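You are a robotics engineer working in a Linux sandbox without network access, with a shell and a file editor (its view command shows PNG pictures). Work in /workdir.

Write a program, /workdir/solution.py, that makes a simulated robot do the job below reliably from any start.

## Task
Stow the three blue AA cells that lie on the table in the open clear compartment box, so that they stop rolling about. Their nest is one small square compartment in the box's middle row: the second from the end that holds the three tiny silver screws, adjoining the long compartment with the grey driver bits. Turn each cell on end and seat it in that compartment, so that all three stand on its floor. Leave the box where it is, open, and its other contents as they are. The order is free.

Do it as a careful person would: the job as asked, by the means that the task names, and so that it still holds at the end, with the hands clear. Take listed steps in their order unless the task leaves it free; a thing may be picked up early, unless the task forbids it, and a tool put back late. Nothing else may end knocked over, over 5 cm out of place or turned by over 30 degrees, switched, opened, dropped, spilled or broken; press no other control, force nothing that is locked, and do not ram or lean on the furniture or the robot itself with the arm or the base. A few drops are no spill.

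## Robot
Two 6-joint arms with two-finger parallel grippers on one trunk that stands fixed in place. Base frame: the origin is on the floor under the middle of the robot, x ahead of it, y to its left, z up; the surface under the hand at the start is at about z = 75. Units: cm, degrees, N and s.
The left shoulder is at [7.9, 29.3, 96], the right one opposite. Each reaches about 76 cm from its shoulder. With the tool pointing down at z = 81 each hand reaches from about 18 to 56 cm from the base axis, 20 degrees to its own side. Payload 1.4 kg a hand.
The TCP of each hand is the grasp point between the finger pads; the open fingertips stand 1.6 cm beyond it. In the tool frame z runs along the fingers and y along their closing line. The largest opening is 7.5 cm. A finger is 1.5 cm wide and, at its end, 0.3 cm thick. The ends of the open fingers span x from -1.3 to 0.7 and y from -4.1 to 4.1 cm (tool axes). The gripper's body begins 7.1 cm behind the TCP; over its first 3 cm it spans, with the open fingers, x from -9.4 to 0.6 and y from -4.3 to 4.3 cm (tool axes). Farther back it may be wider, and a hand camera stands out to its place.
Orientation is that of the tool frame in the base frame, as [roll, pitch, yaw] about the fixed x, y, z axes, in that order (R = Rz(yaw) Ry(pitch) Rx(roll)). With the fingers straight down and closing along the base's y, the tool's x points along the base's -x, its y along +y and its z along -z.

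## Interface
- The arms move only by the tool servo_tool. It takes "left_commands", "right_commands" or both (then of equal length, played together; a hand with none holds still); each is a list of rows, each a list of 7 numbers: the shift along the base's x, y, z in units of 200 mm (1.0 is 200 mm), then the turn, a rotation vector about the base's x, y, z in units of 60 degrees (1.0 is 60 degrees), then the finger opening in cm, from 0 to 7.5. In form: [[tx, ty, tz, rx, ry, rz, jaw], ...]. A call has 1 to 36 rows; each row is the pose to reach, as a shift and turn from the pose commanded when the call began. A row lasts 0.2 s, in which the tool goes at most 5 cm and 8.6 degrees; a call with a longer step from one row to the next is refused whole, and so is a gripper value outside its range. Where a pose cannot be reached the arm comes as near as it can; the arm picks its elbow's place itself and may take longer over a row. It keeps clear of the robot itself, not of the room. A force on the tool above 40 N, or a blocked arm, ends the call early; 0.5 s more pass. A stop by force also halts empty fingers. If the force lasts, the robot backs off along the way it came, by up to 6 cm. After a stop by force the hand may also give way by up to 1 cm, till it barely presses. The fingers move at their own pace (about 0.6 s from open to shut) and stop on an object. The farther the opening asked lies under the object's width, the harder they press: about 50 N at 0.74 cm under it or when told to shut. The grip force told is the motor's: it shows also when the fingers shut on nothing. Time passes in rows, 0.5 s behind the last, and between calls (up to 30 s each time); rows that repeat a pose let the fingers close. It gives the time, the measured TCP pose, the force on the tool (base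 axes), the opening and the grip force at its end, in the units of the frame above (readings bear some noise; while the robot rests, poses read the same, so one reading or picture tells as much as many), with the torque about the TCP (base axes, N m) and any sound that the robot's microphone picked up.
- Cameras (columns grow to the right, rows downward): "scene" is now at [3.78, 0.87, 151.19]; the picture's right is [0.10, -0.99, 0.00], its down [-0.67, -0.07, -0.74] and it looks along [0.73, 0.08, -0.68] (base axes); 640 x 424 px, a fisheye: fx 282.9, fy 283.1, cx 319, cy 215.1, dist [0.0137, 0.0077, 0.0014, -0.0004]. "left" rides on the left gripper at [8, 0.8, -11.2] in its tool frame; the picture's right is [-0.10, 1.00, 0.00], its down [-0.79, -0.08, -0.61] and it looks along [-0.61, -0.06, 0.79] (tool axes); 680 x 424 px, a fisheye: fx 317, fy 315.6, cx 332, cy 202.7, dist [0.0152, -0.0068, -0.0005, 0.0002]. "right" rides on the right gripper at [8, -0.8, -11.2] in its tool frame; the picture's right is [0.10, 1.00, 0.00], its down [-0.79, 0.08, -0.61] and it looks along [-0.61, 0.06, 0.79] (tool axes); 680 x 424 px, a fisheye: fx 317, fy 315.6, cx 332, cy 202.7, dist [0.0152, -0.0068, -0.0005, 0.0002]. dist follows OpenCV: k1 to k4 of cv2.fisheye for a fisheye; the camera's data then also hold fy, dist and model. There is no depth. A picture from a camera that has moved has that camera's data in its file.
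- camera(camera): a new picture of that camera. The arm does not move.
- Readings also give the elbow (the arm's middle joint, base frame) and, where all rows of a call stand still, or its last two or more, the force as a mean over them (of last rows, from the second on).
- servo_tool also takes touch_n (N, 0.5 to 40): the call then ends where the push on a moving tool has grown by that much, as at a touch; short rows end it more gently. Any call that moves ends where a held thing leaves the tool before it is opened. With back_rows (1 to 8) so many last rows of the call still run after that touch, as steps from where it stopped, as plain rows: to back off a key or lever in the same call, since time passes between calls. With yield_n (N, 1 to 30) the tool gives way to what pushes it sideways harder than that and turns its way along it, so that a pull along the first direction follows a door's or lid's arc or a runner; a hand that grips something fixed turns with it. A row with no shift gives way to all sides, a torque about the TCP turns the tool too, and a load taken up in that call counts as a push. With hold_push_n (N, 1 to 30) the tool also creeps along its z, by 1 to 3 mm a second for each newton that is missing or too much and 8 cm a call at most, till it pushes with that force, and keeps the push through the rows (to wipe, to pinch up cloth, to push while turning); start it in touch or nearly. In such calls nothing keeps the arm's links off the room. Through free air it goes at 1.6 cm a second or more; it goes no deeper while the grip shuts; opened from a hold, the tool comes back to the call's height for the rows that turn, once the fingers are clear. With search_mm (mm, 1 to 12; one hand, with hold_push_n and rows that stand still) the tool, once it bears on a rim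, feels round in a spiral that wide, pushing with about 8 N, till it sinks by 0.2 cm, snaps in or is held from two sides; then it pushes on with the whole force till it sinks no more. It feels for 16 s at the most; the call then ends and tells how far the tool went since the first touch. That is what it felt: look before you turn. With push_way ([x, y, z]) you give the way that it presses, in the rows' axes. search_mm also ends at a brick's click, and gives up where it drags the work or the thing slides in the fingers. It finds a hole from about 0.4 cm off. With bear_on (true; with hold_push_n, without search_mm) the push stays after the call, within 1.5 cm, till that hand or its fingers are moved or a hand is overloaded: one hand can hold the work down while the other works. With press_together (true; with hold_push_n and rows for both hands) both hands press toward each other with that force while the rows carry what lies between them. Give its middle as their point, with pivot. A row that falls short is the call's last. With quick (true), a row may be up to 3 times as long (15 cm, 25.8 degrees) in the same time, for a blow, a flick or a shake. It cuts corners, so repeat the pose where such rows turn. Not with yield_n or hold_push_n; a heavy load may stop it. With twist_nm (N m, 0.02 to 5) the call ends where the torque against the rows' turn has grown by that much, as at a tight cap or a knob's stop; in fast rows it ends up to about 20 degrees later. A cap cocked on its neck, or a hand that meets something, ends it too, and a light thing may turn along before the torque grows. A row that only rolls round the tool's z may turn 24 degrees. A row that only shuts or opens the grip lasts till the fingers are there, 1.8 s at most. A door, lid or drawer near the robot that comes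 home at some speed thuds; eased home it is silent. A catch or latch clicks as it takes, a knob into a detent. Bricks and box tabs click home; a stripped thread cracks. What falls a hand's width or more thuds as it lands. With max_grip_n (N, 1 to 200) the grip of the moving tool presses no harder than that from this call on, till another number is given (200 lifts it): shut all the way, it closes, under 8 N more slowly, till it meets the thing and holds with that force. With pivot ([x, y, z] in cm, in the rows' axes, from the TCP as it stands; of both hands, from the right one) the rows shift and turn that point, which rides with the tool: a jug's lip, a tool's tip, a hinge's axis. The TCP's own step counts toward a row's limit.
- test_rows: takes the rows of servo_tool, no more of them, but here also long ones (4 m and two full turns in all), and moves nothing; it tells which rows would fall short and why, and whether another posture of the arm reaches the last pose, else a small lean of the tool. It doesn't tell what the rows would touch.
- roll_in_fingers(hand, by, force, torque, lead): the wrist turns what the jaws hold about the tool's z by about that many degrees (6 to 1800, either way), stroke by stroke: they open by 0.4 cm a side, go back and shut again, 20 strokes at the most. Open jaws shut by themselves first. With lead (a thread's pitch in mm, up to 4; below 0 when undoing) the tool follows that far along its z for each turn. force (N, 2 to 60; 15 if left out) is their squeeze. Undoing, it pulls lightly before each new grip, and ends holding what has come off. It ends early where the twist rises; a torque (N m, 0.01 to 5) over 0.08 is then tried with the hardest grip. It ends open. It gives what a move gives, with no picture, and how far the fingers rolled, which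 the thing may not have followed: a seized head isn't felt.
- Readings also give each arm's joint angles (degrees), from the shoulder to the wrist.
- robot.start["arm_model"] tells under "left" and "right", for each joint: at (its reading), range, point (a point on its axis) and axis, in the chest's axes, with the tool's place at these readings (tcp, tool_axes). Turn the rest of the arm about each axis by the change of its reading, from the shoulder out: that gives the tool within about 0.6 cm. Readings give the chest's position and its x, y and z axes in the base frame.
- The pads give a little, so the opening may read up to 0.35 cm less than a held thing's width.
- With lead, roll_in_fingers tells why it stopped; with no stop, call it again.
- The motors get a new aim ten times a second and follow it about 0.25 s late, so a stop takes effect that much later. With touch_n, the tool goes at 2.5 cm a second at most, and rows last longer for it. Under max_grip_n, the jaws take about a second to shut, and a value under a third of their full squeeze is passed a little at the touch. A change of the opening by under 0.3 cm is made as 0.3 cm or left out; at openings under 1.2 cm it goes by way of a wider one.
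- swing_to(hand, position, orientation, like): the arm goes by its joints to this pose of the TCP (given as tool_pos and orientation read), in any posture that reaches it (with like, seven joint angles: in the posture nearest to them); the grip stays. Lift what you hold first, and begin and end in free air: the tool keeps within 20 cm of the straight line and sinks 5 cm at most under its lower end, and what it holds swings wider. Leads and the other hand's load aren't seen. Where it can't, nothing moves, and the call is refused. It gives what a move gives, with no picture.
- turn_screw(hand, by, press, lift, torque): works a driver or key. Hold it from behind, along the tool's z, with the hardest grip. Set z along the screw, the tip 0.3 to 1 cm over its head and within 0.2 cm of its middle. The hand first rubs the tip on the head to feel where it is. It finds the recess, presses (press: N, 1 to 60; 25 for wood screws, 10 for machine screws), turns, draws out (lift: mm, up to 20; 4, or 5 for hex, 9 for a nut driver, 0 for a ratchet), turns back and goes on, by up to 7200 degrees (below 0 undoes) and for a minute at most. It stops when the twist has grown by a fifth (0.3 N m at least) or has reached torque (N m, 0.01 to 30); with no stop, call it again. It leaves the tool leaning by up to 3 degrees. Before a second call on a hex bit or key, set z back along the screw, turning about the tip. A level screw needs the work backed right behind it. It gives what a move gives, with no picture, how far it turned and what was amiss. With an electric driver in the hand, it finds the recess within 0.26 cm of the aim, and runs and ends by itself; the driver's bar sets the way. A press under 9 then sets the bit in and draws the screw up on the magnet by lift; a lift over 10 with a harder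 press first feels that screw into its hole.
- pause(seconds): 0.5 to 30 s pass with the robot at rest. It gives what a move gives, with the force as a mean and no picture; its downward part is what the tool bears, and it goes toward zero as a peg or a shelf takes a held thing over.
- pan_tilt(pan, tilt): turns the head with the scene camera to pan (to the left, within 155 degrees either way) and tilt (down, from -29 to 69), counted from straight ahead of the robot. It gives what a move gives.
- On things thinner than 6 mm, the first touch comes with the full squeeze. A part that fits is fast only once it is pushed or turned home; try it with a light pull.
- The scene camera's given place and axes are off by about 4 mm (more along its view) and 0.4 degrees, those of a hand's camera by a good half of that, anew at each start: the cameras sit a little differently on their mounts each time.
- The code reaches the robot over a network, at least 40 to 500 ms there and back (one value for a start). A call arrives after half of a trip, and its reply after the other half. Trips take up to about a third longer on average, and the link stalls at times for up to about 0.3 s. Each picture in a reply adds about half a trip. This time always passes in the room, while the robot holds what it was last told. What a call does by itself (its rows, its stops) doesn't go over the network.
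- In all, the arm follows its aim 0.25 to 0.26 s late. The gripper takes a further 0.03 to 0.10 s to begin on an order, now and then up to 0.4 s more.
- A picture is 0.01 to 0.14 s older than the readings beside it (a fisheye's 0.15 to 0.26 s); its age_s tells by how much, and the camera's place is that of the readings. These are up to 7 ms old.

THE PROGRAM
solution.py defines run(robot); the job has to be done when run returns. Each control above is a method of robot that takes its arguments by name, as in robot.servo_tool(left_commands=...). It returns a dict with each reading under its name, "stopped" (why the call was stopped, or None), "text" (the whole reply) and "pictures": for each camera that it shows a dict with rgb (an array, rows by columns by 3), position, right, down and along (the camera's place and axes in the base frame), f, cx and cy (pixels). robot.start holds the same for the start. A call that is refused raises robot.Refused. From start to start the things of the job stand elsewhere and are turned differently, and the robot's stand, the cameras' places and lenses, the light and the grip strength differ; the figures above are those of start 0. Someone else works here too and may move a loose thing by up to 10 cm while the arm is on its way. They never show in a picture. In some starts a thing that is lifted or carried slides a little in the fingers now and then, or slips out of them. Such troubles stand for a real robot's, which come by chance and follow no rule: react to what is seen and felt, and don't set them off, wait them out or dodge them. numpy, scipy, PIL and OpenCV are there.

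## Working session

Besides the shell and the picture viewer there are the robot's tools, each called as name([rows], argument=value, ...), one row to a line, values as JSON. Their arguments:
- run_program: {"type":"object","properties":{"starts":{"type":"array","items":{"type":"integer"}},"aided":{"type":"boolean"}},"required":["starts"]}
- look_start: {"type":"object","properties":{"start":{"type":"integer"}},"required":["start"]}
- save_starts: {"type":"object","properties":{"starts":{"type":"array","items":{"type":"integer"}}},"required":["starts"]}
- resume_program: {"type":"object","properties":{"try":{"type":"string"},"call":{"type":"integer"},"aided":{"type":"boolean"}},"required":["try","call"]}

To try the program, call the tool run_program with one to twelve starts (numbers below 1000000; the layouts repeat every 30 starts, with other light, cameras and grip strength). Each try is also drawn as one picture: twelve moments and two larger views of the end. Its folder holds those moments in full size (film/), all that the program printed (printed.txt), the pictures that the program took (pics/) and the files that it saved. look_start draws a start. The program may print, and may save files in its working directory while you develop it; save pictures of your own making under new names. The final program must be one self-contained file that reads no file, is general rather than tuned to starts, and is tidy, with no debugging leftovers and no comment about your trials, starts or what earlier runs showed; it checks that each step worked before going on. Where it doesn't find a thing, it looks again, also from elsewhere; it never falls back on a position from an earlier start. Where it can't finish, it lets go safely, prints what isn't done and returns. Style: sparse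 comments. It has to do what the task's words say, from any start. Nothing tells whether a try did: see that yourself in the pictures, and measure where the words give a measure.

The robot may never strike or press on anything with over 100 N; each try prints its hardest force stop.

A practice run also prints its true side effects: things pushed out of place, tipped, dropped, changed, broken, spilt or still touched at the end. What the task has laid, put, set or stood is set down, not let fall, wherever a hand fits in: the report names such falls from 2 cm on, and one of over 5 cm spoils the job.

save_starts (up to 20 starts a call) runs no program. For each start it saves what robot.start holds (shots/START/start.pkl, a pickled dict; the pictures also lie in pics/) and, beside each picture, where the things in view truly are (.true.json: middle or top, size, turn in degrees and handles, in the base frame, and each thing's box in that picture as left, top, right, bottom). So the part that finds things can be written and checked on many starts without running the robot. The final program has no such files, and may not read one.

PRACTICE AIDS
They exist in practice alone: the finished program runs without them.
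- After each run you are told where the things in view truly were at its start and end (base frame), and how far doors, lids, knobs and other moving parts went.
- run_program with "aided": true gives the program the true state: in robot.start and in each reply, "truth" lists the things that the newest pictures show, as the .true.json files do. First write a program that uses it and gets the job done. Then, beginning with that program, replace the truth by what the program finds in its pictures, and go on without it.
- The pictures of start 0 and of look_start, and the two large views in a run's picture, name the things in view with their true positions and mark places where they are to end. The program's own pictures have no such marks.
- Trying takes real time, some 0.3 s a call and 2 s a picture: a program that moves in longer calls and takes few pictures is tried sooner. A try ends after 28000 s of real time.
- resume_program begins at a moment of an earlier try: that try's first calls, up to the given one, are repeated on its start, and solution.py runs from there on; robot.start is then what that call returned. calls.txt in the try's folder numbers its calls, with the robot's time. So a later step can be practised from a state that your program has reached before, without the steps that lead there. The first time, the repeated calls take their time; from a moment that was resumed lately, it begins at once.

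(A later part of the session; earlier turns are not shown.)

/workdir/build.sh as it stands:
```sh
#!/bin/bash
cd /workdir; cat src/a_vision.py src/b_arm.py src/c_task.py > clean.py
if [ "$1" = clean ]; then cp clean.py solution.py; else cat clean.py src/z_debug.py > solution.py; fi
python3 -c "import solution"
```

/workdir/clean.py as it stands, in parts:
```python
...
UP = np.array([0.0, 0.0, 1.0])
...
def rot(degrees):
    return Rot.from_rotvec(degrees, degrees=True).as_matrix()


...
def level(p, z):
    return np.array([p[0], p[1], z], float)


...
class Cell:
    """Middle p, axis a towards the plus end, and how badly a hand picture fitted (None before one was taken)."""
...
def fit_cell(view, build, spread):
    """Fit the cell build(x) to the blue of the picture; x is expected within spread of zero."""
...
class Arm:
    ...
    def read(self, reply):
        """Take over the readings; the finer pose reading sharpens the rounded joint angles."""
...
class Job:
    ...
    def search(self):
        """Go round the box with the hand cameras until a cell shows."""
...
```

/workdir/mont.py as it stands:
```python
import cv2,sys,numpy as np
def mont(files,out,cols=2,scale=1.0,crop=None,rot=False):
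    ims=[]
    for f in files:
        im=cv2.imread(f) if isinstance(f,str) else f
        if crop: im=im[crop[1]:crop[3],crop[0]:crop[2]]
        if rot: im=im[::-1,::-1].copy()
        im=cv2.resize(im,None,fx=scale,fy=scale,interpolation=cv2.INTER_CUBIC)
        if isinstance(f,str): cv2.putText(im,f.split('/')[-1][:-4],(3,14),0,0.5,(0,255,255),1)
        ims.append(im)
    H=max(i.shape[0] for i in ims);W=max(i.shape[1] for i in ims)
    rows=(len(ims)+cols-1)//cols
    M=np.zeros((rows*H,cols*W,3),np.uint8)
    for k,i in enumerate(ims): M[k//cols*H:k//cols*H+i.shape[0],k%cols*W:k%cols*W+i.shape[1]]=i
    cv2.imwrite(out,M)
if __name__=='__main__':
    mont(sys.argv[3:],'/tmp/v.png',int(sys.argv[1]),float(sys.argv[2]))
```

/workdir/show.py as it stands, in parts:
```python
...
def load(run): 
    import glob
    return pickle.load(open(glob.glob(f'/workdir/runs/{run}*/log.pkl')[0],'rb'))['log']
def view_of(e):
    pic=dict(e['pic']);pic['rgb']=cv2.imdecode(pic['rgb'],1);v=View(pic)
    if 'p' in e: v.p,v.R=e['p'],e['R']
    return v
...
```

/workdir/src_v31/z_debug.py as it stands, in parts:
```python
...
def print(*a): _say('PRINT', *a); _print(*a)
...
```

```bash
cd /workdir && ./build.sh clean; grep -n -E "cal left|obs l|PRINT|grip 0|carry l|down" -B1 runs/034_start1020/dbg.txt | sed -n '/cal left/,$p' | grep -v "^--" | cut -c1-150 | head -50
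```

```text
29:[98 159s] cal left [0.86 0.88 0.91 0.76 0.83] [-0.17 -0.16  0.33] 4
30-[100 164s]   fix 0.70 [ 0.02 -0.28  0.08] [ 0.09  0.25 -0.18]
31:[100 164s] obs l off 10.8 loc [ 2.83 17.18 75.67] yaw -68 lean 90 mis 0.09 ev 1.2 err [ 0.03 -0.22 -0.03] yaw -69.0 tilt 0
32-[102 168s]   fix 0.54 [0. 0. 0.] [0. 0. 0.]
33:[102 168s] obs l off 0.1 loc [ 2.91 17.24 75.63] yaw -69 lean 90 mis 0.07 ev 1.4 err [ 0.11 -0.16 -0.07] yaw -69.0 tilt 0
34:[105 173s] grip 0 1.31 tip [ 2.56 17.84 75.06]
35:[107 182s] carry l [-13.24   3.81  77.03] yaw 30 tilt 10
36:[114 188s] down [-0.03 -0.06 -0.14]
40-[123 207s]   fix 0.77 [-0.12 -0.06  0.06] [0.23 0.01 0.31]
41:[127 212s] grip 0 1.29 tip [-13.65   3.94  75.18]
42-[129 225s] carry r [ -0.01 -20.53  79.02] yaw -90 tilt -47
43:[137 232s] down [ 0.26 -0.08  0.19]
47-[141 240s] obs r off 0.2 loc [  0.45 -19.46  77.49] yaw -180 lean 0 mis 0.11 ev 1.0 err [ 0.05  0.14 -0.01] yaw -121.0 tilt 90
48:[144 245s] grip 0 1.29 tip [  0.09 -19.5   78.88]
56-[161 259s] carry r [ 1.94 -7.55 80.79] yaw 0 tilt 19
57:[168 265s] down [0.05 0.01 0.  ]
65-[185 294s]   fix 0.75 [-0.22 -0.12  0.49] [ 0.2  -0.12 -0.1 ]
66:[185 294s] obs l off 11.6 loc [-7.61 33.68 75.69] yaw 123 lean 90 mis 0.07 ev 3.0 err [ 0.19 -0.12 -0.01] yaw 122.0 tilt 0
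67-[187 300s]   fix 0.00 [0. 0. 0.] [0. 0. 0.]
68:[187 300s] obs l off 0.3 loc [-7.75 33.89 75.68] yaw 122 lean 90 mis 0.07 ev 5.1 err [ 0.05  0.09 -0.02] yaw 122.0 tilt 0
69:[193 307s] grip 0 1.31 tip [-7.37 33.11 75.35]
70:[194 312s] carry l [-13.07  15.83  76.98] yaw 45 tilt 0
71:[201 318s] down [ 0.03  0.   -0.07]
73-[205 325s]   fix 0.88 [ 0.19 -0.07 -0.34] [ 0.04 -0.26  0.24]
74:[205 325s] obs l off 0.3 loc [-12.96  16.12  75.66] yaw 46 lean 90 mis 0.08 ev 7.5 err [ 0.14 -0.18 -0.04] yaw 46.0 tilt 23
77-[212 340s]   fix 0.91 [-0.29  0.06  0.28] [ 0.4   0.2  -0.03]
78:[217 346s] grip 0 1.28 tip [-13.58  15.52  75.2 ]
79-[219 359s] carry r [ -0.01 -20.58  78.96] yaw -90 tilt -47
80:[227 366s] down [-0.05  0.1   0.21]
84-[231 374s] obs r off 0.3 loc [  0.29 -19.39  77.49] yaw -180 lean 0 mis 0.10 ev 1.0 err [ 0.09  0.21 -0.01] yaw 127.0 tilt 90
85:[234 378s] grip 0 1.29 tip [ -0.15 -19.26  78.81]
95-[254 401s] carry r [ 1.15 -5.92 80.64] yaw 80 tilt 19
96:[261 407s] down [-0.01  0.07 -0.01]
```

```bash
cd /workdir && cat > t41.py <<'E'
# free-height fit of lying cells in the last hover picture before a grip
import pickle,glob,re,sys
from show import *
rows=[]
for d in sorted(sum([glob.glob(f'runs/{r}*') for r in sys.argv[1:]],[])):
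    try: T=open(d+'/dbg.txt').read().split('\n'); L={e['n']:e for e in pickle.load(open(d+'/log.pkl','rb'))['log']}
    except OSError: continue
    g=None
    for l in T:
        m=re.search(r'\[(\d+) .*fix ([\d.-]+) \[(.*?)\]',l)
        if m: n=int(m[1]);fix=any(abs(float(x))>0 for x in m[3].split())
        m=re.search(r'grip 0 ([\d.]+) tip \[(.*?)\]',l)
        if m: g=(n,fix,float(m[2].split()[2]))
        m=re.search(r'carry (.) .*tilt (-?\d+)',l)
        if m: c=(m[1],int(m[2]))
        m=re.search(r'down \[(.*?)\]',l)
        if m and g and g[2]<76 and 0<=c[1]<35 and L[g[0]].get('cells'):
            e=L[g[0]];v=view_of(e);p,a=e['cells'][0];out=[]
            for s in (0.25,1.0):
                f=Cell(p,a)
                for _ in range(2):
                    p0=level(f.p,75.71)+(f.p-v.p)*[1,1,0]*(75.71-f.p[2])/(f.p[2]-v.p[2]);ray=(p0-v.p)/(p0-v.p)[2]
                    f=fit_cell(v,lambda x:Cell(p0+[x[0],x[1],0]+x[2]*ray,rot(UP*x[3])@a),[1,1,s,20])
                out.append(f.p[2]-75.71)
            rows.append((*out,float(m[1].split()[2]),g[1],c[1],d[5:],g[0]));g=None
pickle.dump(rows,open('/tmp/r41.pkl','wb'))
A=np.array([r[:5] for r in rows],float)
for f in (1,0):
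    B=A[A[:,3]==f];print('fix',f,len(B),'mean',B.mean(0).round(2),'sd',B.std(0).round(2),'corr',np.corrcoef(B[:,1],B[:,2])[0,1].round(2),np.percentile(B[:,1],[0,5,50,95,100]).round(2))
for r in sorted(rows)[:6]+sorted(rows)[-6:]: print(np.round(r[:3],2),r[3:])
E
python3 t41.py 018 019 020 023 024 028 031 034
```

```text
fix 1 32 mean [-0.25 -0.55 -0.05  1.    2.81] sd [0.06 0.14 0.12 0.   7.6 ] corr -0.29 [-1.06 -0.72 -0.53 -0.36 -0.24]
fix 0 103 mean [-0.32 -0.71 -0.08  0.    3.79] sd [0.09 0.25 0.12 0.   7.9 ] corr -0.17 [-2.1  -1.01 -0.71 -0.4  -0.26]
[-0.51 -1.2  -0.04] (False, 0, '023_start28', 121)
[-0.51 -2.1  -0.02] (False, 20, '024_start131', 216)
[-0.5  -1.31  0.01] (False, 20, '031_start154', 204)
[-0.49 -1.29 -0.14] (False, 20, '024_start137', 219)
[-0.48 -1.11 -0.23] (False, 0, '024_start139', 121)
[-0.47 -1.01 -0.19] (False, 0, '031_start171', 123)
[-0.18 -0.35 -0.12] (False, 0, '024_start133', 27)
[-0.17 -0.39  0.01] (True, 0, '020_start19', 27)
[-0.16 -0.33 -0.27] (False, 0, '019_start13', 27)
[-0.16 -0.33 -0.12] (True, 0, '031_start151', 239)
[-0.12 -0.26 -0.07] (False, 0, '034_start1020', 187)
[-0.11 -0.24 -0.08] (True, 10, '018_start7', 27)
```

```bash
cd /workdir && cp solution.py /tmp/sol_before.py && ./build.sh clean && cmp solution.py /tmp/sol_before.py && echo same && wc -l solution.py && ls runs | tail -15 && grep -n -i -E "debug|truth|open\(|pickle" solution.py
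```

```text
same
1398 solution.py
031_start166
031_start170
031_start171
032_start1020
032_start1021
032_start1022
032_start1023
032_start1024
032_start1025
032_start1026
032_start1027
032_start1028
032_start1029
033_start1020
034_start1020
```

run_program(starts=[1030,1031,1032,1033,1034,1035,1036,1037,1038,1039])

```text
start 1030: the program ran to its end; ended at 485 s after 278 calls; force stops 0; side effects: none; picture: runs/035_start1030/film.png
truly, at the start (base frame, cm): aa battery middle [37.2, 29.5, 75.7], turned -52.0 degrees; spare compartment top [43.0, -6.6, 75.2], turned 90.0 degrees; aa battery middle [28.3, -20.8, 75.7], turned 81.0 degrees; aa battery middle [44.3, 27.1, 75.7], turned 152.0 degrees; bit holder middle [35.9, -5.1, 75.6], turned 88.0 degrees; cross driver bit middle [37.1, -6.4, 75.5], turned -92.0 degrees; flat driver bit middle [37.1, -7.4, 75.5], turned -90.0 degrees; steel bolt middle [35.8, 0.7, 75.4], turned 96.0 degrees; steel bolt middle [35.5, 1.1, 75.4], turned -83.0 degrees; black screw middle [37.4, -0.7, 75.5], turned 83.0 degrees; steel bolt middle [35.7, 2.2, 75.4], turned 94.0 degrees; brass bolt middle [36.1, 2.8, 75.4], turned -88.0 degrees; steel bolt middle [35.8, 3.7, 75.4], turned 89.0 degrees; nylon wing screw middle [35.5, 5.1, 75.5], turned 90.0 degrees; nylon wing screw middle [35.7, 6.0, 75.5], turned -90.0 degrees; nylon wing screw middle [35.5, 6.9, 75.5], turned 90.0 degrees
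truly, at the end (base frame, cm): aa battery middle [43.1, -5.7, 77.7], turned 164.0 degrees; spare compartment top [43.0, -6.6, 75.2], turned 90.0 degrees; aa battery middle [42.0, -7.6, 77.7], turned 164.0 degrees; aa battery middle [44.0, -7.6, 77.7], turned 164.0 degrees; rudder middle [58.4, 60.7, 90.6], turned to 0.0 degrees (shut 0.0, open 25.0); pliers middle [60.8, -41.7, 75.8], turned -118.0 degrees; elevator middle [59.1, 60.9, 84.2], turned to -0.0 degrees (shut 0.0, open 25.0); nylon wing screw middle [35.7, 7.8, 75.5], turned -90.0 degrees; nylon wing screw middle [35.5, 6.9, 75.5], turned 90.0 degrees; nylon wing screw middle [35.7, 6.0, 75.5], turned -90.0 degrees; nylon wing screw middle [35.5, 5.1, 75.5], turned 90.0 degrees; flat driver bit middle [37.1, -7.4, 75.5], turned -90.0 degrees; foam repair panel middle [60.0, -63.5, 75.8], turned -76.0 degrees; tail wheel middle [60.8, 60.6, 76.3], turned to -0.0 degrees (shut 0.0, open 360.0); cross driver bit middle [37.1, -6.4, 75.5], turned -92.0 degrees; steel bolt middle [35.8, 3.7, 75.4], turned 89.0 degrees
truly, parts that move: rudder turns from 0 (shut) to 25 (open) degrees: 0 at the start, 0 to 0 on the way, 0 at the end; elevator turns from 0 (shut) to 25 (open) degrees: -0 at the start, -0 to -0 on the way, -0 at the end; tail wheel turns from 0 (shut) to 360 (open) degrees: -0 at the start, -0 to -0 on the way, -0 at the end

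start 1031: the program ran to its end; ended at 462 s after 293 calls; force stops 0; side effects: none; picture: runs/035_start1031/film.png
truly, at the start (base frame, cm): aa battery middle [56.4, 20.7, 75.7], turned 1.0 degrees; spare compartment top [52.9, -11.6, 75.2], turned 90.0 degrees; aa battery middle [55.6, -25.1, 75.7], turned -85.0 degrees; aa battery middle [42.8, 10.9, 75.7], turned -2.0 degrees; bit holder middle [45.9, -10.1, 75.6], turned 88.0 degrees; flat driver bit middle [47.1, -12.4, 75.5], turned -90.0 degrees; cross driver bit middle [47.1, -11.4, 75.5], turned -92.0 degrees; steel bolt middle [45.5, -3.9, 75.4], turned -83.0 degrees; steel bolt middle [45.7, -2.8, 75.4], turned 94.0 degrees; nylon wing screw middle [45.5, 0.1, 75.5], turned 90.0 degrees; nylon wing screw middle [45.7, 1.0, 75.5], turned -90.0 degrees; nylon wing screw middle [45.5, 1.9, 75.5], turned 90.0 degrees; compartment box middle [51.8, -5.0, 76.9], turned 90.0 degrees; nylon wing screw middle [45.7, 2.8, 75.5], turned -90.0 degrees; servo lead hank middle [59.6, -15.2, 76.7], turned 90.0 degrees; servo lead hank middle [59.6, -8.9, 76.4], turned 90.0 degrees
truly, at the end (base frame, cm): aa battery middle [52.6, -10.5, 77.7], turned 44.0 degrees; spare compartment top [53.0, -11.6, 75.2], turned 90.0 degrees; aa battery middle [52.0, -12.6, 77.7], turned 164.0 degrees; aa battery middle [54.2, -12.6, 77.7], turned 164.0 degrees; flat driver bit middle [47.1, -12.4, 75.5], turned -90.0 degrees; cross driver bit middle [47.1, -11.4, 75.5], turned -92.0 degrees; rudder middle [68.4, 55.7, 90.6], turned to 0.0 degrees (shut 0.0, open 25.0); bit holder middle [46.0, -10.1, 75.6], turned 88.0 degrees
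truly, parts that move: rudder turns from 0 (shut) to 25 (open) degrees: 0 at the start, 0 to 0 on the way, 0 at the end; compartment box lid turns from 0 (shut) to 181 (open) degrees: 181 at the start, 181 to 181 on the way, 181 at the end; left box catch turns from 0 (shut) to 80 (open) degrees: 80 at the start, 80 to 80 on the way, 80 at the end

start 1032: the program ran to its end; ended at 497 s after 305 calls; force stops 0; side effects: none; picture: runs/035_start1032/film.png
truly, at the start (base frame, cm): aa battery middle [56.6, 15.7, 75.7], turned -168.0 degrees; spare compartment top [52.9, -11.6, 75.2], turned 90.0 degrees; aa battery middle [59.7, -34.1, 75.7], turned 112.0 degrees; aa battery middle [41.6, 14.3, 75.7], turned 95.0 degrees; bit holder middle [45.9, -10.1, 75.6], turned 88.0 degrees; flat driver bit middle [47.1, -12.4, 75.5], turned -90.0 degrees; cross driver bit middle [47.1, -11.4, 75.5], turned -92.0 degrees; black screw middle [45.0, -7.2, 75.5], turned 44.0 degrees; steel bolt middle [45.8, -4.3, 75.4], turned 96.0 degrees; black screw middle [47.4, -5.7, 75.5], turned 83.0 degrees; steel bolt middle [45.5, -3.9, 75.4], turned -83.0 degrees; steel bolt middle [45.7, -2.8, 75.4], turned 94.0 degrees; steel bolt middle [45.8, -1.3, 75.4], turned 89.0 degrees; compartment box middle [51.8, -5.0, 76.9], turned 90.0 degrees; nylon wing screw middle [45.5, 0.1, 75.5], turned 90.0 degrees; nylon wing screw middle [45.7, 1.0, 75.5], turned -90.0 degrees
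truly, at the end (base frame, cm): aa battery middle [52.5, -10.4, 77.7], turned 164.0 degrees; spare compartment top [53.0, -11.6, 75.2], turned 90.0 degrees; aa battery middle [51.9, -12.6, 77.7], turned 164.0 degrees; aa battery middle [54.2, -12.4, 77.7], turned 164.0 degrees; flat driver bit middle [47.1, -12.4, 75.5], turned -90.0 degrees; cross driver bit middle [47.1, -11.4, 75.5], turned -92.0 degrees; bit holder middle [46.0, -10.1, 75.6], turned 88.0 degrees; rudder middle [68.4, 55.7, 90.6], turned to 0.0 degrees (shut 0.0, open 25.0)
truly, parts that move: rudder turns from 0 (shut) to 25 (open) degrees: 0 at the start, 0 to 0 on the way, 0 at the end; servo tester power button slides from 0 (shut) to 2 (open) mm: -0 at the start, -0 to -0 on the way, -0 at the end; kitchen scale tare button slides from 0 (shut) to 2 (open) mm: -0 at the start, -0 to -0 on the way, -0 at the end; servo tester knob turns from -120 (shut) to 120 (open) degrees: -120 at the start, -120 to -120 on the way, -120 at the end; compartment box lid turns from 0 (shut) to 181 (open) degrees: 181 at the start, 181 to 181 on the way, 181 at the end; left box catch turns from 0 (shut) to 80 (open) degrees: 80 at the start, 80 to 80 on the way, 80 at the end

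start 1033: the program ran to its end; ended at 502 s after 297 calls; force stops 0; side effects: none; picture: runs/035_start1033/film.png
truly, at the start (base frame, cm): aa battery middle [45.2, 31.7, 75.7], turned -7.0 degrees; spare compartment top [48.0, -6.6, 75.2], turned 90.0 degrees; aa battery middle [53.9, -29.0, 75.7], turned 128.0 degrees; aa battery middle [34.0, 19.8, 75.7], turned -135.0 degrees; flat driver bit middle [42.1, -7.4, 75.5], turned -90.0 degrees; cross driver bit middle [42.1, -6.4, 75.5], turned -92.0 degrees; bit holder middle [40.9, -5.1, 75.6], turned 88.0 degrees; black screw middle [42.4, -0.7, 75.5], turned 83.0 degrees; steel bolt middle [40.8, 0.7, 75.4], turned 96.0 degrees; steel bolt middle [40.5, 1.1, 75.4], turned -83.0 degrees; servo lead hank middle [54.6, -10.2, 76.7], turned 90.0 degrees; compartment box middle [46.8, 0.0, 76.9], turned 90.0 degrees; steel bolt middle [40.7, 2.2, 75.4], turned 94.0 degrees; brass bolt middle [41.1, 2.8, 75.4], turned -88.0 degrees; steel bolt middle [40.8, 3.7, 75.4], turned 89.0 degrees; servo lead hank middle [54.6, -3.9, 76.4], turned 90.0 degrees
truly, at the end (base frame, cm): aa battery middle [48.1, -5.5, 77.7], turned 174.0 degrees; spare compartment top [48.0, -6.6, 75.2], turned 90.0 degrees; aa battery middle [47.0, -7.6, 77.7], turned 164.0 degrees; aa battery middle [48.9, -7.4, 77.7], turned 164.0 degrees; hex nut middle [39.6, 11.6, 75.4], turned 130.0 degrees; hex nut middle [39.6, 9.9, 75.4], turned 107.0 degrees; rudder middle [63.4, 60.7, 90.6], turned to 0.0 degrees (shut 0.0, open 25.0); nylon wing screw middle [40.7, 7.8, 75.5], turned -90.0 degrees; elevator middle [64.1, 60.9, 84.2], turned to -0.0 degrees (shut 0.0, open 25.0); nylon wing screw middle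 [40.5, 6.9, 75.5], turned 90.0 degrees; flat driver bit middle [42.1, -7.4, 75.5], turned -90.0 degrees; pliers middle [65.8, -41.7, 75.8], turned -118.0 degrees; cross driver bit middle [42.1, -6.4, 75.5], turned -92.0 degrees; nylon wing screw middle [40.7, 6.0, 75.5], turned -90.0 degrees
truly, parts that move: rudder turns from 0 (shut) to 25 (open) degrees: 0 at the start, 0 to 0 on the way, 0 at the end; elevator turns from 0 (shut) to 25 (open) degrees: -0 at the start, -0 to -0 on the way, -0 at the end; kitchen scale tare button slides from 0 (shut) to 2 (open) mm: -0 at the start, -0 to -0 on the way, -0 at the end; servo tester power button slides from 0 (shut) to 2 (open) mm: -0 at the start, -0 to -0 on the way, -0 at the end; compartment box lid turns from 0 (shut) to 181 (open) degrees: 181 at the start, 181 to 181 on the way, 181 at the end; left box catch turns from 0 (shut) to 80 (open) degrees: 80 at the start, 80 to 80 on the way, 80 at the end; servo tester knob turns from -120 (shut) to 120 (open) degrees: -120 at the start, -120 to -120 on the way, -120 at the end

start 1034: the program ran to its end; ended at 1426 s after 761 calls; force stops 0; side effects: none; picture: runs/035_start1034/film.png
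truly, at the start (base frame, cm): aa battery middle [39.7, 24.5, 75.7], turned 103.0 degrees; spare compartment top [47.9, -16.6, 75.2], turned 90.0 degrees; aa battery middle [44.5, -37.0, 75.7], turned 135.0 degrees; aa battery middle [34.1, 23.0, 75.7], turned 23.0 degrees; bit holder middle [40.9, -15.1, 75.6], turned 88.0 degrees; flat driver bit middle [42.1, -17.4, 75.5], turned -90.0 degrees; cross driver bit middle [42.1, -16.4, 75.5], turned -92.0 degrees; black screw middle [42.4, -10.7, 75.5], turned 83.0 degrees; steel bolt middle [40.8, -9.3, 75.4], turned 96.0 degrees; steel bolt middle [40.5, -8.9, 75.4], turned -83.0 degrees; steel bolt middle [40.7, -7.8, 75.4], turned 94.0 degrees; brass bolt middle [41.1, -7.2, 75.4], turned -88.0 degrees; steel bolt middle [40.8, -6.3, 75.4], turned 89.0 degrees; compartment box middle [46.8, -10.0, 76.9], turned 90.0 degrees; nylon wing screw middle [40.5, -4.9, 75.5], turned 90.0 degrees; nylon wing screw middle [40.7, -4.0, 75.5], turned -90.0 degrees
truly, at the end (base frame, cm): aa battery middle [47.8, -16.0, 77.7], turned 164.0 degrees; spare compartment top [48.0, -16.6, 75.2], turned 90.0 degrees; aa battery middle [46.9, -17.6, 77.7], turned 164.0 degrees; aa battery middle [49.0, -17.5, 77.7], turned 164.0 degrees; short screw middle [42.7, -21.5, 75.4], turned -6.0 degrees; short screw middle [41.8, -20.6, 75.4], turned -82.0 degrees; flat driver bit middle [42.1, -17.4, 75.5], turned -90.0 degrees; cross driver bit middle [42.1, -16.4, 75.5], turned -92.0 degrees; rudder middle [63.4, 50.7, 90.6], turned to 0.0 degrees (shut 0.0, open 25.0); bit holder middle [41.0, -15.1, 75.6], turned 88.0 degrees; elevator middle [64.1, 50.9, 84.2], turned to -0.0 degrees (shut 0.0, open 25.0); black screw middle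 [40.0, -12.2, 75.5], turned 44.0 degrees; servo lead hank middle [54.6, -20.2, 76.7], turned 90.0 degrees; black screw middle [42.5, -10.7, 75.5], turned 83.0 degrees; steel bolt middle [40.8, -9.3, 75.4], turned 96.0 degrees; steel bolt middle [40.5, -8.9, 75.4], turned -83.0 degrees
truly, parts that move: rudder turns from 0 (shut) to 25 (open) degrees: 0 at the start, 0 to 0 on the way, 0 at the end; elevator turns from 0 (shut) to 25 (open) degrees: -0 at the start, -0 to -0 on the way, -0 at the end; compartment box lid turns from 0 (shut) to 181 (open) degrees: 181 at the start, 181 to 181 on the way, 181 at the end; left box catch turns from 0 (shut) to 80 (open) degrees: 80 at the start, 80 to 80 on the way, 80 at the end; kitchen scale tare button slides from 0 (shut) to 2 (open) mm: -0 at the start, -0 to -0 on the way, -0 at the end; right box catch turns from 0 (shut) to 80 (open) degrees: 80 at the start, 80 to 80 on the way, 80 at the end
Setback: no further cell was found on the table
Setback: no further cell was found on the table
Setback: no further cell was found on the table
Setback: no further cell was found on the table
Setback: no further cell was found on the table
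Setback: no further cell was found on the table
Setback: no further cell was found on the table
Setback: no further cell was found on the table
Setback: no further cell was found on the table
Setback: no further cell was found on the table
Setback: no further cell was found on the table
Setback: no further cell was found on the table
Not done: 2 of the three cells were set in the compartment, and the box could not be checked or cleared.

start 1035: the program ran to its end; ended at 517 s after 307 calls; force stops 0; side effects: none; picture: runs/035_start1035/film.png
truly, at the start (base frame, cm): aa battery middle [31.9, 11.4, 75.7], turned 130.0 degrees; spare compartment top [47.9, -11.6, 75.2], turned 90.0 degrees; aa battery middle [58.0, -31.7, 75.7], turned 92.0 degrees; aa battery middle [50.4, 13.6, 75.7], turned 156.0 degrees; flat driver bit middle [42.1, -12.4, 75.5], turned -90.0 degrees; cross driver bit middle [42.1, -11.4, 75.5], turned -92.0 degrees; bit holder middle [40.9, -10.1, 75.6], turned 88.0 degrees; servo lead hank middle [54.6, -15.2, 76.7], turned 90.0 degrees; black screw middle [40.0, -7.2, 75.5], turned 44.0 degrees; hex nut middle [39.6, 6.6, 75.4], turned 130.0 degrees; hex nut middle [39.6, 4.9, 75.4], turned 107.0 degrees; nylon wing screw middle [40.5, 1.9, 75.5], turned 90.0 degrees; hex nut middle [41.2, 5.3, 75.4], turned 153.0 degrees; nylon wing screw middle [40.7, 2.8, 75.5], turned -90.0 degrees; black screw middle [42.4, -5.7, 75.5], turned 83.0 degrees; nylon wing screw middle [40.5, 0.1, 75.5], turned 90.0 degrees
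truly, at the end (base frame, cm): aa battery middle [49.1, -12.7, 77.7], turned 164.0 degrees; spare compartment top [48.0, -11.6, 75.2], turned 90.0 degrees; aa battery middle [46.9, -12.7, 77.7], turned 164.0 degrees; aa battery middle [48.1, -10.6, 77.7], turned 156.0 degrees; short screw middle [40.6, -16.8, 75.4], turned 141.0 degrees; short screw middle [42.7, -16.5, 75.4], turned -6.0 degrees; short screw middle [41.8, -15.6, 75.4], turned -82.0 degrees; rudder middle [63.4, 55.7, 90.6], turned to 0.0 degrees (shut 0.0, open 25.0); flat driver bit middle [42.1, -12.4, 75.5], turned -90.0 degrees; cross driver bit middle [42.1, -11.4, 75.5], turned -92.0 degrees; bit holder middle [40.9, -10.1, 75.6], turned 88.0 degrees; elevator middle [64.1, 55.9, 84.2], turned to -0.0 degrees (shut 0.0, open 25.0); hex nut middle [39.6, 6.6, 75.4], turned 130.0 degrees; hex nut middle [41.2, 7.0, 75.4], turned 176.0 degrees; pliers middle [65.8, -46.7, 75.8], turned -118.0 degrees; black screw middle [40.0, -7.2, 75.5], turned 44.0 degrees
truly, parts that move: rudder turns from 0 (shut) to 25 (open) degrees: 0 at the start, 0 to 0 on the way, 0 at the end; elevator turns from 0 (shut) to 25 (open) degrees: -0 at the start, -0 to -0 on the way, -0 at the end; kitchen scale tare button slides from 0 (shut) to 2 (open) mm: -0 at the start, -0 to -0 on the way, -0 at the end; servo tester power button slides from 0 (shut) to 2 (open) mm: -0 at the start, -0 to -0 on the way, -0 at the end; compartment box lid turns from 0 (shut) to 181 (open) degrees: 181 at the start, 181 to 181 on the way, 181 at the end; servo tester knob turns from -120 (shut) to 120 (open) degrees: -120 at the start, -120 to -120 on the way, -120 at the end

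start 1036: the program ran to its end; ended at 461 s after 275 calls; force stops 0; side effects: none; picture: runs/035_start1036/film.png
truly, at the start (base frame, cm): aa battery middle [43.2, 8.3, 75.7], turned -112.0 degrees; spare compartment top [47.9, -16.6, 75.2], turned 90.0 degrees; aa battery middle [52.6, -42.8, 75.7], turned 43.0 degrees; aa battery middle [42.8, 15.6, 75.7], turned -134.0 degrees; rudder middle [63.4, 50.7, 90.6], turned to 0.0 degrees (shut 0.0, open 25.0); bit holder middle [40.9, -15.1, 75.6], turned 88.0 degrees; flat driver bit middle [42.1, -17.4, 75.5], turned -90.0 degrees; cross driver bit middle [42.1, -16.4, 75.5], turned -92.0 degrees; steel bolt middle [40.8, -9.3, 75.4], turned 96.0 degrees; steel bolt middle [40.5, -8.9, 75.4], turned -83.0 degrees; black screw middle [42.4, -10.7, 75.5], turned 83.0 degrees; steel bolt middle [40.7, -7.8, 75.4], turned 94.0 degrees; elevator middle [64.1, 50.9, 84.2], turned to -0.0 degrees (shut 0.0, open 25.0); steel bolt middle [40.8, -6.3, 75.4], turned 89.0 degrees; nylon wing screw middle [40.5, -4.9, 75.5], turned 90.0 degrees; nylon wing screw middle [40.7, -4.0, 75.5], turned -90.0 degrees
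truly, at the end (base frame, cm): aa battery middle [49.0, -17.6, 77.7], turned 164.0 degrees; spare compartment top [48.0, -16.6, 75.2], turned 90.0 degrees; aa battery middle [47.0, -17.6, 77.7], turned 164.0 degrees; aa battery middle [47.9, -15.9, 77.7], turned 152.0 degrees; flat driver bit middle [42.1, -17.4, 75.5], turned -90.0 degrees; cross driver bit middle [42.1, -16.4, 75.5], turned -92.0 degrees; bit holder middle [41.0, -15.1, 75.6], turned 88.0 degrees; rudder middle [63.4, 50.7, 90.6], turned to 0.0 degrees (shut 0.0, open 25.0); servo lead hank middle [54.6, -20.2, 76.7], turned 90.0 degrees; elevator middle [64.1, 50.9, 84.2], turned to -0.0 degrees (shut 0.0, open 25.0); black screw middle [42.5, -10.7, 75.5], turned 83.0 degrees; steel bolt middle [40.8, -9.3, 75.4], turned 96.0 degrees; steel bolt middle [40.5, -8.9, 75.4], turned -83.0 degrees; steel bolt middle [40.7, -7.8, 75.4], turned 94.0 degrees; compartment box middle [46.8, -10.0, 76.9], turned 90.0 degrees; brass bolt middle [41.1, -7.2, 75.4], turned -88.0 degrees
truly, parts that move: rudder turns from 0 (shut) to 25 (open) degrees: 0 at the start, 0 to 0 on the way, 0 at the end; elevator turns from 0 (shut) to 25 (open) degrees: -0 at the start, -0 to -0 on the way, -0 at the end; servo tester power button slides from 0 (shut) to 2 (open) mm: -0 at the start, -0 to -0 on the way, -0 at the end; servo tester knob turns from -120 (shut) to 120 (open) degrees: -120 at the start, -120 to -120 on the way, -120 at the end; kitchen scale tare button slides from 0 (shut) to 2 (open) mm: -0 at the start, -0 to -0 on the way, -0 at the end

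start 1037: the program ran to its end; ended at 548 s after 288 calls; force stops 0; side effects: none; picture: runs/035_start1037/film.png
truly, at the start (base frame, cm): aa battery middle [43.0, 29.0, 75.7], turned -171.0 degrees; spare compartment top [42.9, -11.6, 75.2], turned 90.0 degrees; aa battery middle [52.0, -21.8, 75.7], turned -29.0 degrees; aa battery middle [34.9, 26.4, 75.7], turned -179.0 degrees; black screw middle [35.0, -7.2, 75.5], turned 44.0 degrees; bit holder middle [35.9, -10.1, 75.6], turned 88.0 degrees; steel bolt middle [35.8, -4.3, 75.4], turned 96.0 degrees; steel bolt middle [35.5, -3.9, 75.4], turned -83.0 degrees; steel bolt middle [35.7, -2.8, 75.4], turned 94.0 degrees; black screw middle [37.4, -5.7, 75.5], turned 83.0 degrees; steel bolt middle [35.8, -1.3, 75.4], turned 89.0 degrees; brass bolt middle [36.1, -2.2, 75.4], turned -88.0 degrees; nylon wing screw middle [35.5, 0.1, 75.5], turned 90.0 degrees; cross driver bit middle [37.1, -11.4, 75.5], turned -92.0 degrees; flat driver bit middle [37.1, -12.4, 75.5], turned -90.0 degrees; nylon wing screw middle [35.7, 1.0, 75.5], turned -90.0 degrees
truly, at the end (base frame, cm): aa battery middle [42.9, -10.6, 77.7], turned 164.0 degrees; spare compartment top [43.0, -11.5, 75.2], turned 90.0 degrees; aa battery middle [42.0, -12.4, 77.7], turned 164.0 degrees; aa battery middle [44.2, -12.3, 77.7], turned 164.0 degrees; rudder middle [58.4, 55.7, 90.6], turned to 0.0 degrees (shut 0.0, open 25.0); elevator middle [59.1, 55.9, 84.2], turned to -0.0 degrees (shut 0.0, open 25.0); flat driver bit middle [37.1, -12.3, 75.5], turned -90.0 degrees; cross driver bit middle [37.1, -11.3, 75.5], turned -92.0 degrees; pliers middle [60.8, -46.7, 75.8], turned -118.0 degrees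; bit holder middle [35.9, -10.0, 75.6], turned 88.0 degrees; servo lead hank middle [49.6, -15.0, 76.7], turned 90.0 degrees; tail wheel middle [60.8, 55.6, 76.3], turned to -0.0 degrees (shut 0.0, open 360.0); steel bolt middle [35.8, -4.2, 75.5], turned 97.0 degrees
truly, parts that move: rudder turns from 0 (shut) to 25 (open) degrees: 0 at the start, 0 to 0 on the way, 0 at the end; elevator turns from 0 (shut) to 25 (open) degrees: -0 at the start, -0 to -0 on the way, -0 at the end; tail wheel turns from 0 (shut) to 360 (open) degrees: -0 at the start, -0 to -0 on the way, -0 at the end; compartment box lid turns from 0 (shut) to 181 (open) degrees: 181 at the start, 181 to 181 on the way, 181 at the end; left box catch turns from 0 (shut) to 80 (open) degrees: 80 at the start, 80 to 80 on the way, 80 at the end
Setback: the left arm stopped: stopped in row 18 (left hand): the held thing left the tool; the commanded pose is now the measured one

start 1038: the program ran to its end; ended at 474 s after 296 calls; force stops 0; side effects: none; picture: runs/035_start1038/film.png
truly, at the start (base frame, cm): aa battery middle [51.6, 15.0, 75.7], turned -67.0 degrees; spare compartment top [52.9, -16.6, 75.2], turned 90.0 degrees; aa battery middle [48.8, -26.4, 75.7], turned 178.0 degrees; aa battery middle [41.4, 9.6, 75.7], turned -39.0 degrees; bit holder middle [45.9, -15.1, 75.6], turned 88.0 degrees; flat driver bit middle [47.1, -17.4, 75.5], turned -90.0 degrees; cross driver bit middle [47.1, -16.4, 75.5], turned -92.0 degrees; steel bolt middle [45.5, -8.9, 75.4], turned -83.0 degrees; steel bolt middle [45.7, -7.8, 75.4], turned 94.0 degrees; brass bolt middle [46.1, -7.2, 75.4], turned -88.0 degrees; steel bolt middle [45.8, -6.3, 75.4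], turned 89.0 degrees; nylon wing screw middle [45.5, -4.9, 75.5], turned 90.0 degrees; compartment box middle [51.8, -10.0, 76.9], turned 90.0 degrees; nylon wing screw middle [45.7, -4.0, 75.5], turned -90.0 degrees; nylon wing screw middle [45.5, -3.1, 75.5], turned 90.0 degrees; nylon wing screw middle [45.7, -2.2, 75.5], turned -90.0 degrees
truly, at the end (base frame, cm): aa battery middle [53.1, -15.5, 77.7], turned 164.0 degrees; spare compartment top [53.0, -16.6, 75.2], turned 90.0 degrees; aa battery middle [51.8, -17.6, 77.7], turned 164.0 degrees; aa battery middle [54.2, -17.5, 77.7], turned 164.0 degrees; flat driver bit middle [47.1, -17.4, 75.5], turned -90.0 degrees; cross driver bit middle [47.1, -16.4, 75.5], turned -92.0 degrees; bit holder middle [46.0, -15.1, 75.7], turned 88.0 degrees; rudder middle [68.4, 50.7, 90.6], turned to 0.0 degrees (shut 0.0, open 25.0); servo lead hank middle [59.6, -20.2, 76.7], turned 90.0 degrees; elevator middle [69.1, 50.9, 84.2], turned to -0.0 degrees (shut 0.0, open 25.0)
truly, parts that move: rudder turns from 0 (shut) to 25 (open) degrees: 0 at the start, 0 to 0 on the way, 0 at the end; elevator turns from 0 (shut) to 25 (open) degrees: -0 at the start, -0 to -0 on the way, -0 at the end; compartment box lid turns from 0 (shut) to 181 (open) degrees: 181 at the start, 181 to 181 on the way, 181 at the end; kitchen scale tare button slides from 0 (shut) to 2 (open) mm: -0 at the start, -0 to -0 on the way, -0 at the end

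start 1039: the program ran to its end; ended at 486 s after 273 calls; force stops 0; side effects: none; picture: runs/035_start1039/film.png
truly, at the start (base frame, cm): aa battery middle [50.1, 29.9, 75.7], turned -71.0 degrees; spare compartment top [48.0, -6.6, 75.2], turned 90.0 degrees; aa battery middle [36.3, -22.8, 75.7], turned 7.0 degrees; aa battery middle [42.6, 32.0, 75.7], turned -2.0 degrees; bit holder middle [40.9, -5.1, 75.6], turned 88.0 degrees; flat driver bit middle [42.1, -7.4, 75.5], turned -90.0 degrees; cross driver bit middle [42.1, -6.4, 75.5], turned -92.0 degrees; steel bolt middle [40.5, 1.1, 75.4], turned -83.0 degrees; steel bolt middle [40.7, 2.2, 75.4], turned 94.0 degrees; black screw middle [42.4, -0.7, 75.5], turned 83.0 degrees; steel bolt middle [40.8, 3.7, 75.4], turned 89.0 degrees; nylon wing screw middle [40.5, 5.1, 75.5], turned 90.0 degrees; nylon wing screw middle [40.7, 6.0, 75.5], turned -90.0 degrees; nylon wing screw middle [40.5, 6.9, 75.5], turned 90.0 degrees; compartment box middle [46.8, 0.0, 76.9], turned 90.0 degrees; nylon wing screw middle [40.7, 7.8, 75.5], turned -90.0 degrees
truly, at the end (base frame, cm): aa battery middle [48.9, -7.5, 77.7], turned 164.0 degrees; spare compartment top [48.0, -6.6, 75.2], turned 90.0 degrees; aa battery middle [46.9, -7.4, 77.7], turned 164.0 degrees; aa battery middle [48.2, -5.7, 77.7], turned 164.0 degrees; hex nut middle [39.6, 11.6, 75.4], turned 130.0 degrees; hex nut middle [41.2, 12.0, 75.4], turned 176.0 degrees; short screw middle [42.7, -11.5, 75.4], turned -6.0 degrees; rudder middle [63.4, 60.7, 90.6], turned to 0.0 degrees (shut 0.0, open 25.0); hex nut middle [39.6, 9.9, 75.4], turned 107.0 degrees; short screw middle [41.8, -10.6, 75.4], turned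 -82.0 degrees; hex nut middle [41.2, 10.3, 75.4], turned 153.0 degrees; elevator middle [64.1, 60.9, 84.2], turned to -0.0 degrees (shut 0.0, open 25.0); nylon wing screw middle [40.7, 7.8, 75.5], turned -90.0 degrees; nylon wing screw middle [40.5, 6.9, 75.5], turned 90.0 degrees; pliers middle [65.8, -41.7, 75.8], turned -118.0 degrees; flat driver bit middle [42.1, -7.4, 75.5], turned -90.0 degrees
truly, parts that move: rudder turns from 0 (shut) to 25 (open) degrees: 0 at the start, 0 to 0 on the way, 0 at the end; elevator turns from 0 (shut) to 25 (open) degrees: -0 at the start, -0 to -0 on the way, -0 at the end
```

```bash
cd /workdir && cat runs/035_start1034/printed.txt | head -30; wc -l runs/035_start1034/calls.txt; ls runs/035_start1034/pics | wc -l; cat calls.py | head -40; cat mont.py | head -30
```

```text
Setback: no further cell was found on the table
Setback: no further cell was found on the table
Setback: no further cell was found on the table
Setback: no further cell was found on the table
Setback: no further cell was found on the table
Setback: no further cell was found on the table
Setback: no further cell was found on the table
Setback: no further cell was found on the table
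Setback: no further cell was found on the table
Setback: no further cell was found on the table
Setback: no further cell was found on the table
Setback: no further cell was found on the table
Not done: 2 of the three cells were set in the compartment, and the box could not be checked or cleared.
761 runs/035_start1034/calls.txt
396
import pickle,sys,glob,numpy as np
np.set_printoptions(suppress=True,precision=1,linewidth=200)
C=pickle.load(open(glob.glob(f'/workdir/runs/{sys.argv[1]}*/log.pkl')[0],'rb'))['calls']
for n,name,k,cmd,mot,(p,R),o in C:
    if int(sys.argv[2])<=n<=int(sys.argv[3]): print(n,name[0],k,'cmd',cmd,'cmd-mot',cmd-mot,'p',p.round(2),o)
import cv2,sys,numpy as np
def mont(files,out,cols=2,scale=1.0,crop=None,rot=False):
    ims=[]
    for f in files:
        im=cv2.imread(f) if isinstance(f,str) else f
        if crop: im=im[crop[1]:crop[3],crop[0]:crop[2]]
        if rot: im=im[::-1,::-1].copy()
        im=cv2.resize(im,None,fx=scale,fy=scale,interpolation=cv2.INTER_CUBIC)
        if isinstance(f,str): cv2.putText(im,f.split('/')[-1][:-4],(3,14),0,0.5,(0,255,255),1)
        ims.append(im)
    H=max(i.shape[0] for i in ims);W=max(i.shape[1] for i in ims)
    rows=(len(ims)+cols-1)//cols
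    M=np.zeros((rows*H,cols*W,3),np.uint8)
    for k,i in enumerate(ims): M[k//cols*H:k//cols*H+i.shape[0],k%cols*W:k%cols*W+i.shape[1]]=i
    cv2.imwrite(out,M)
if __name__=='__main__':
    mont(sys.argv[3:],'/tmp/v.png',int(sys.argv[1]),float(sys.argv[2]))
```

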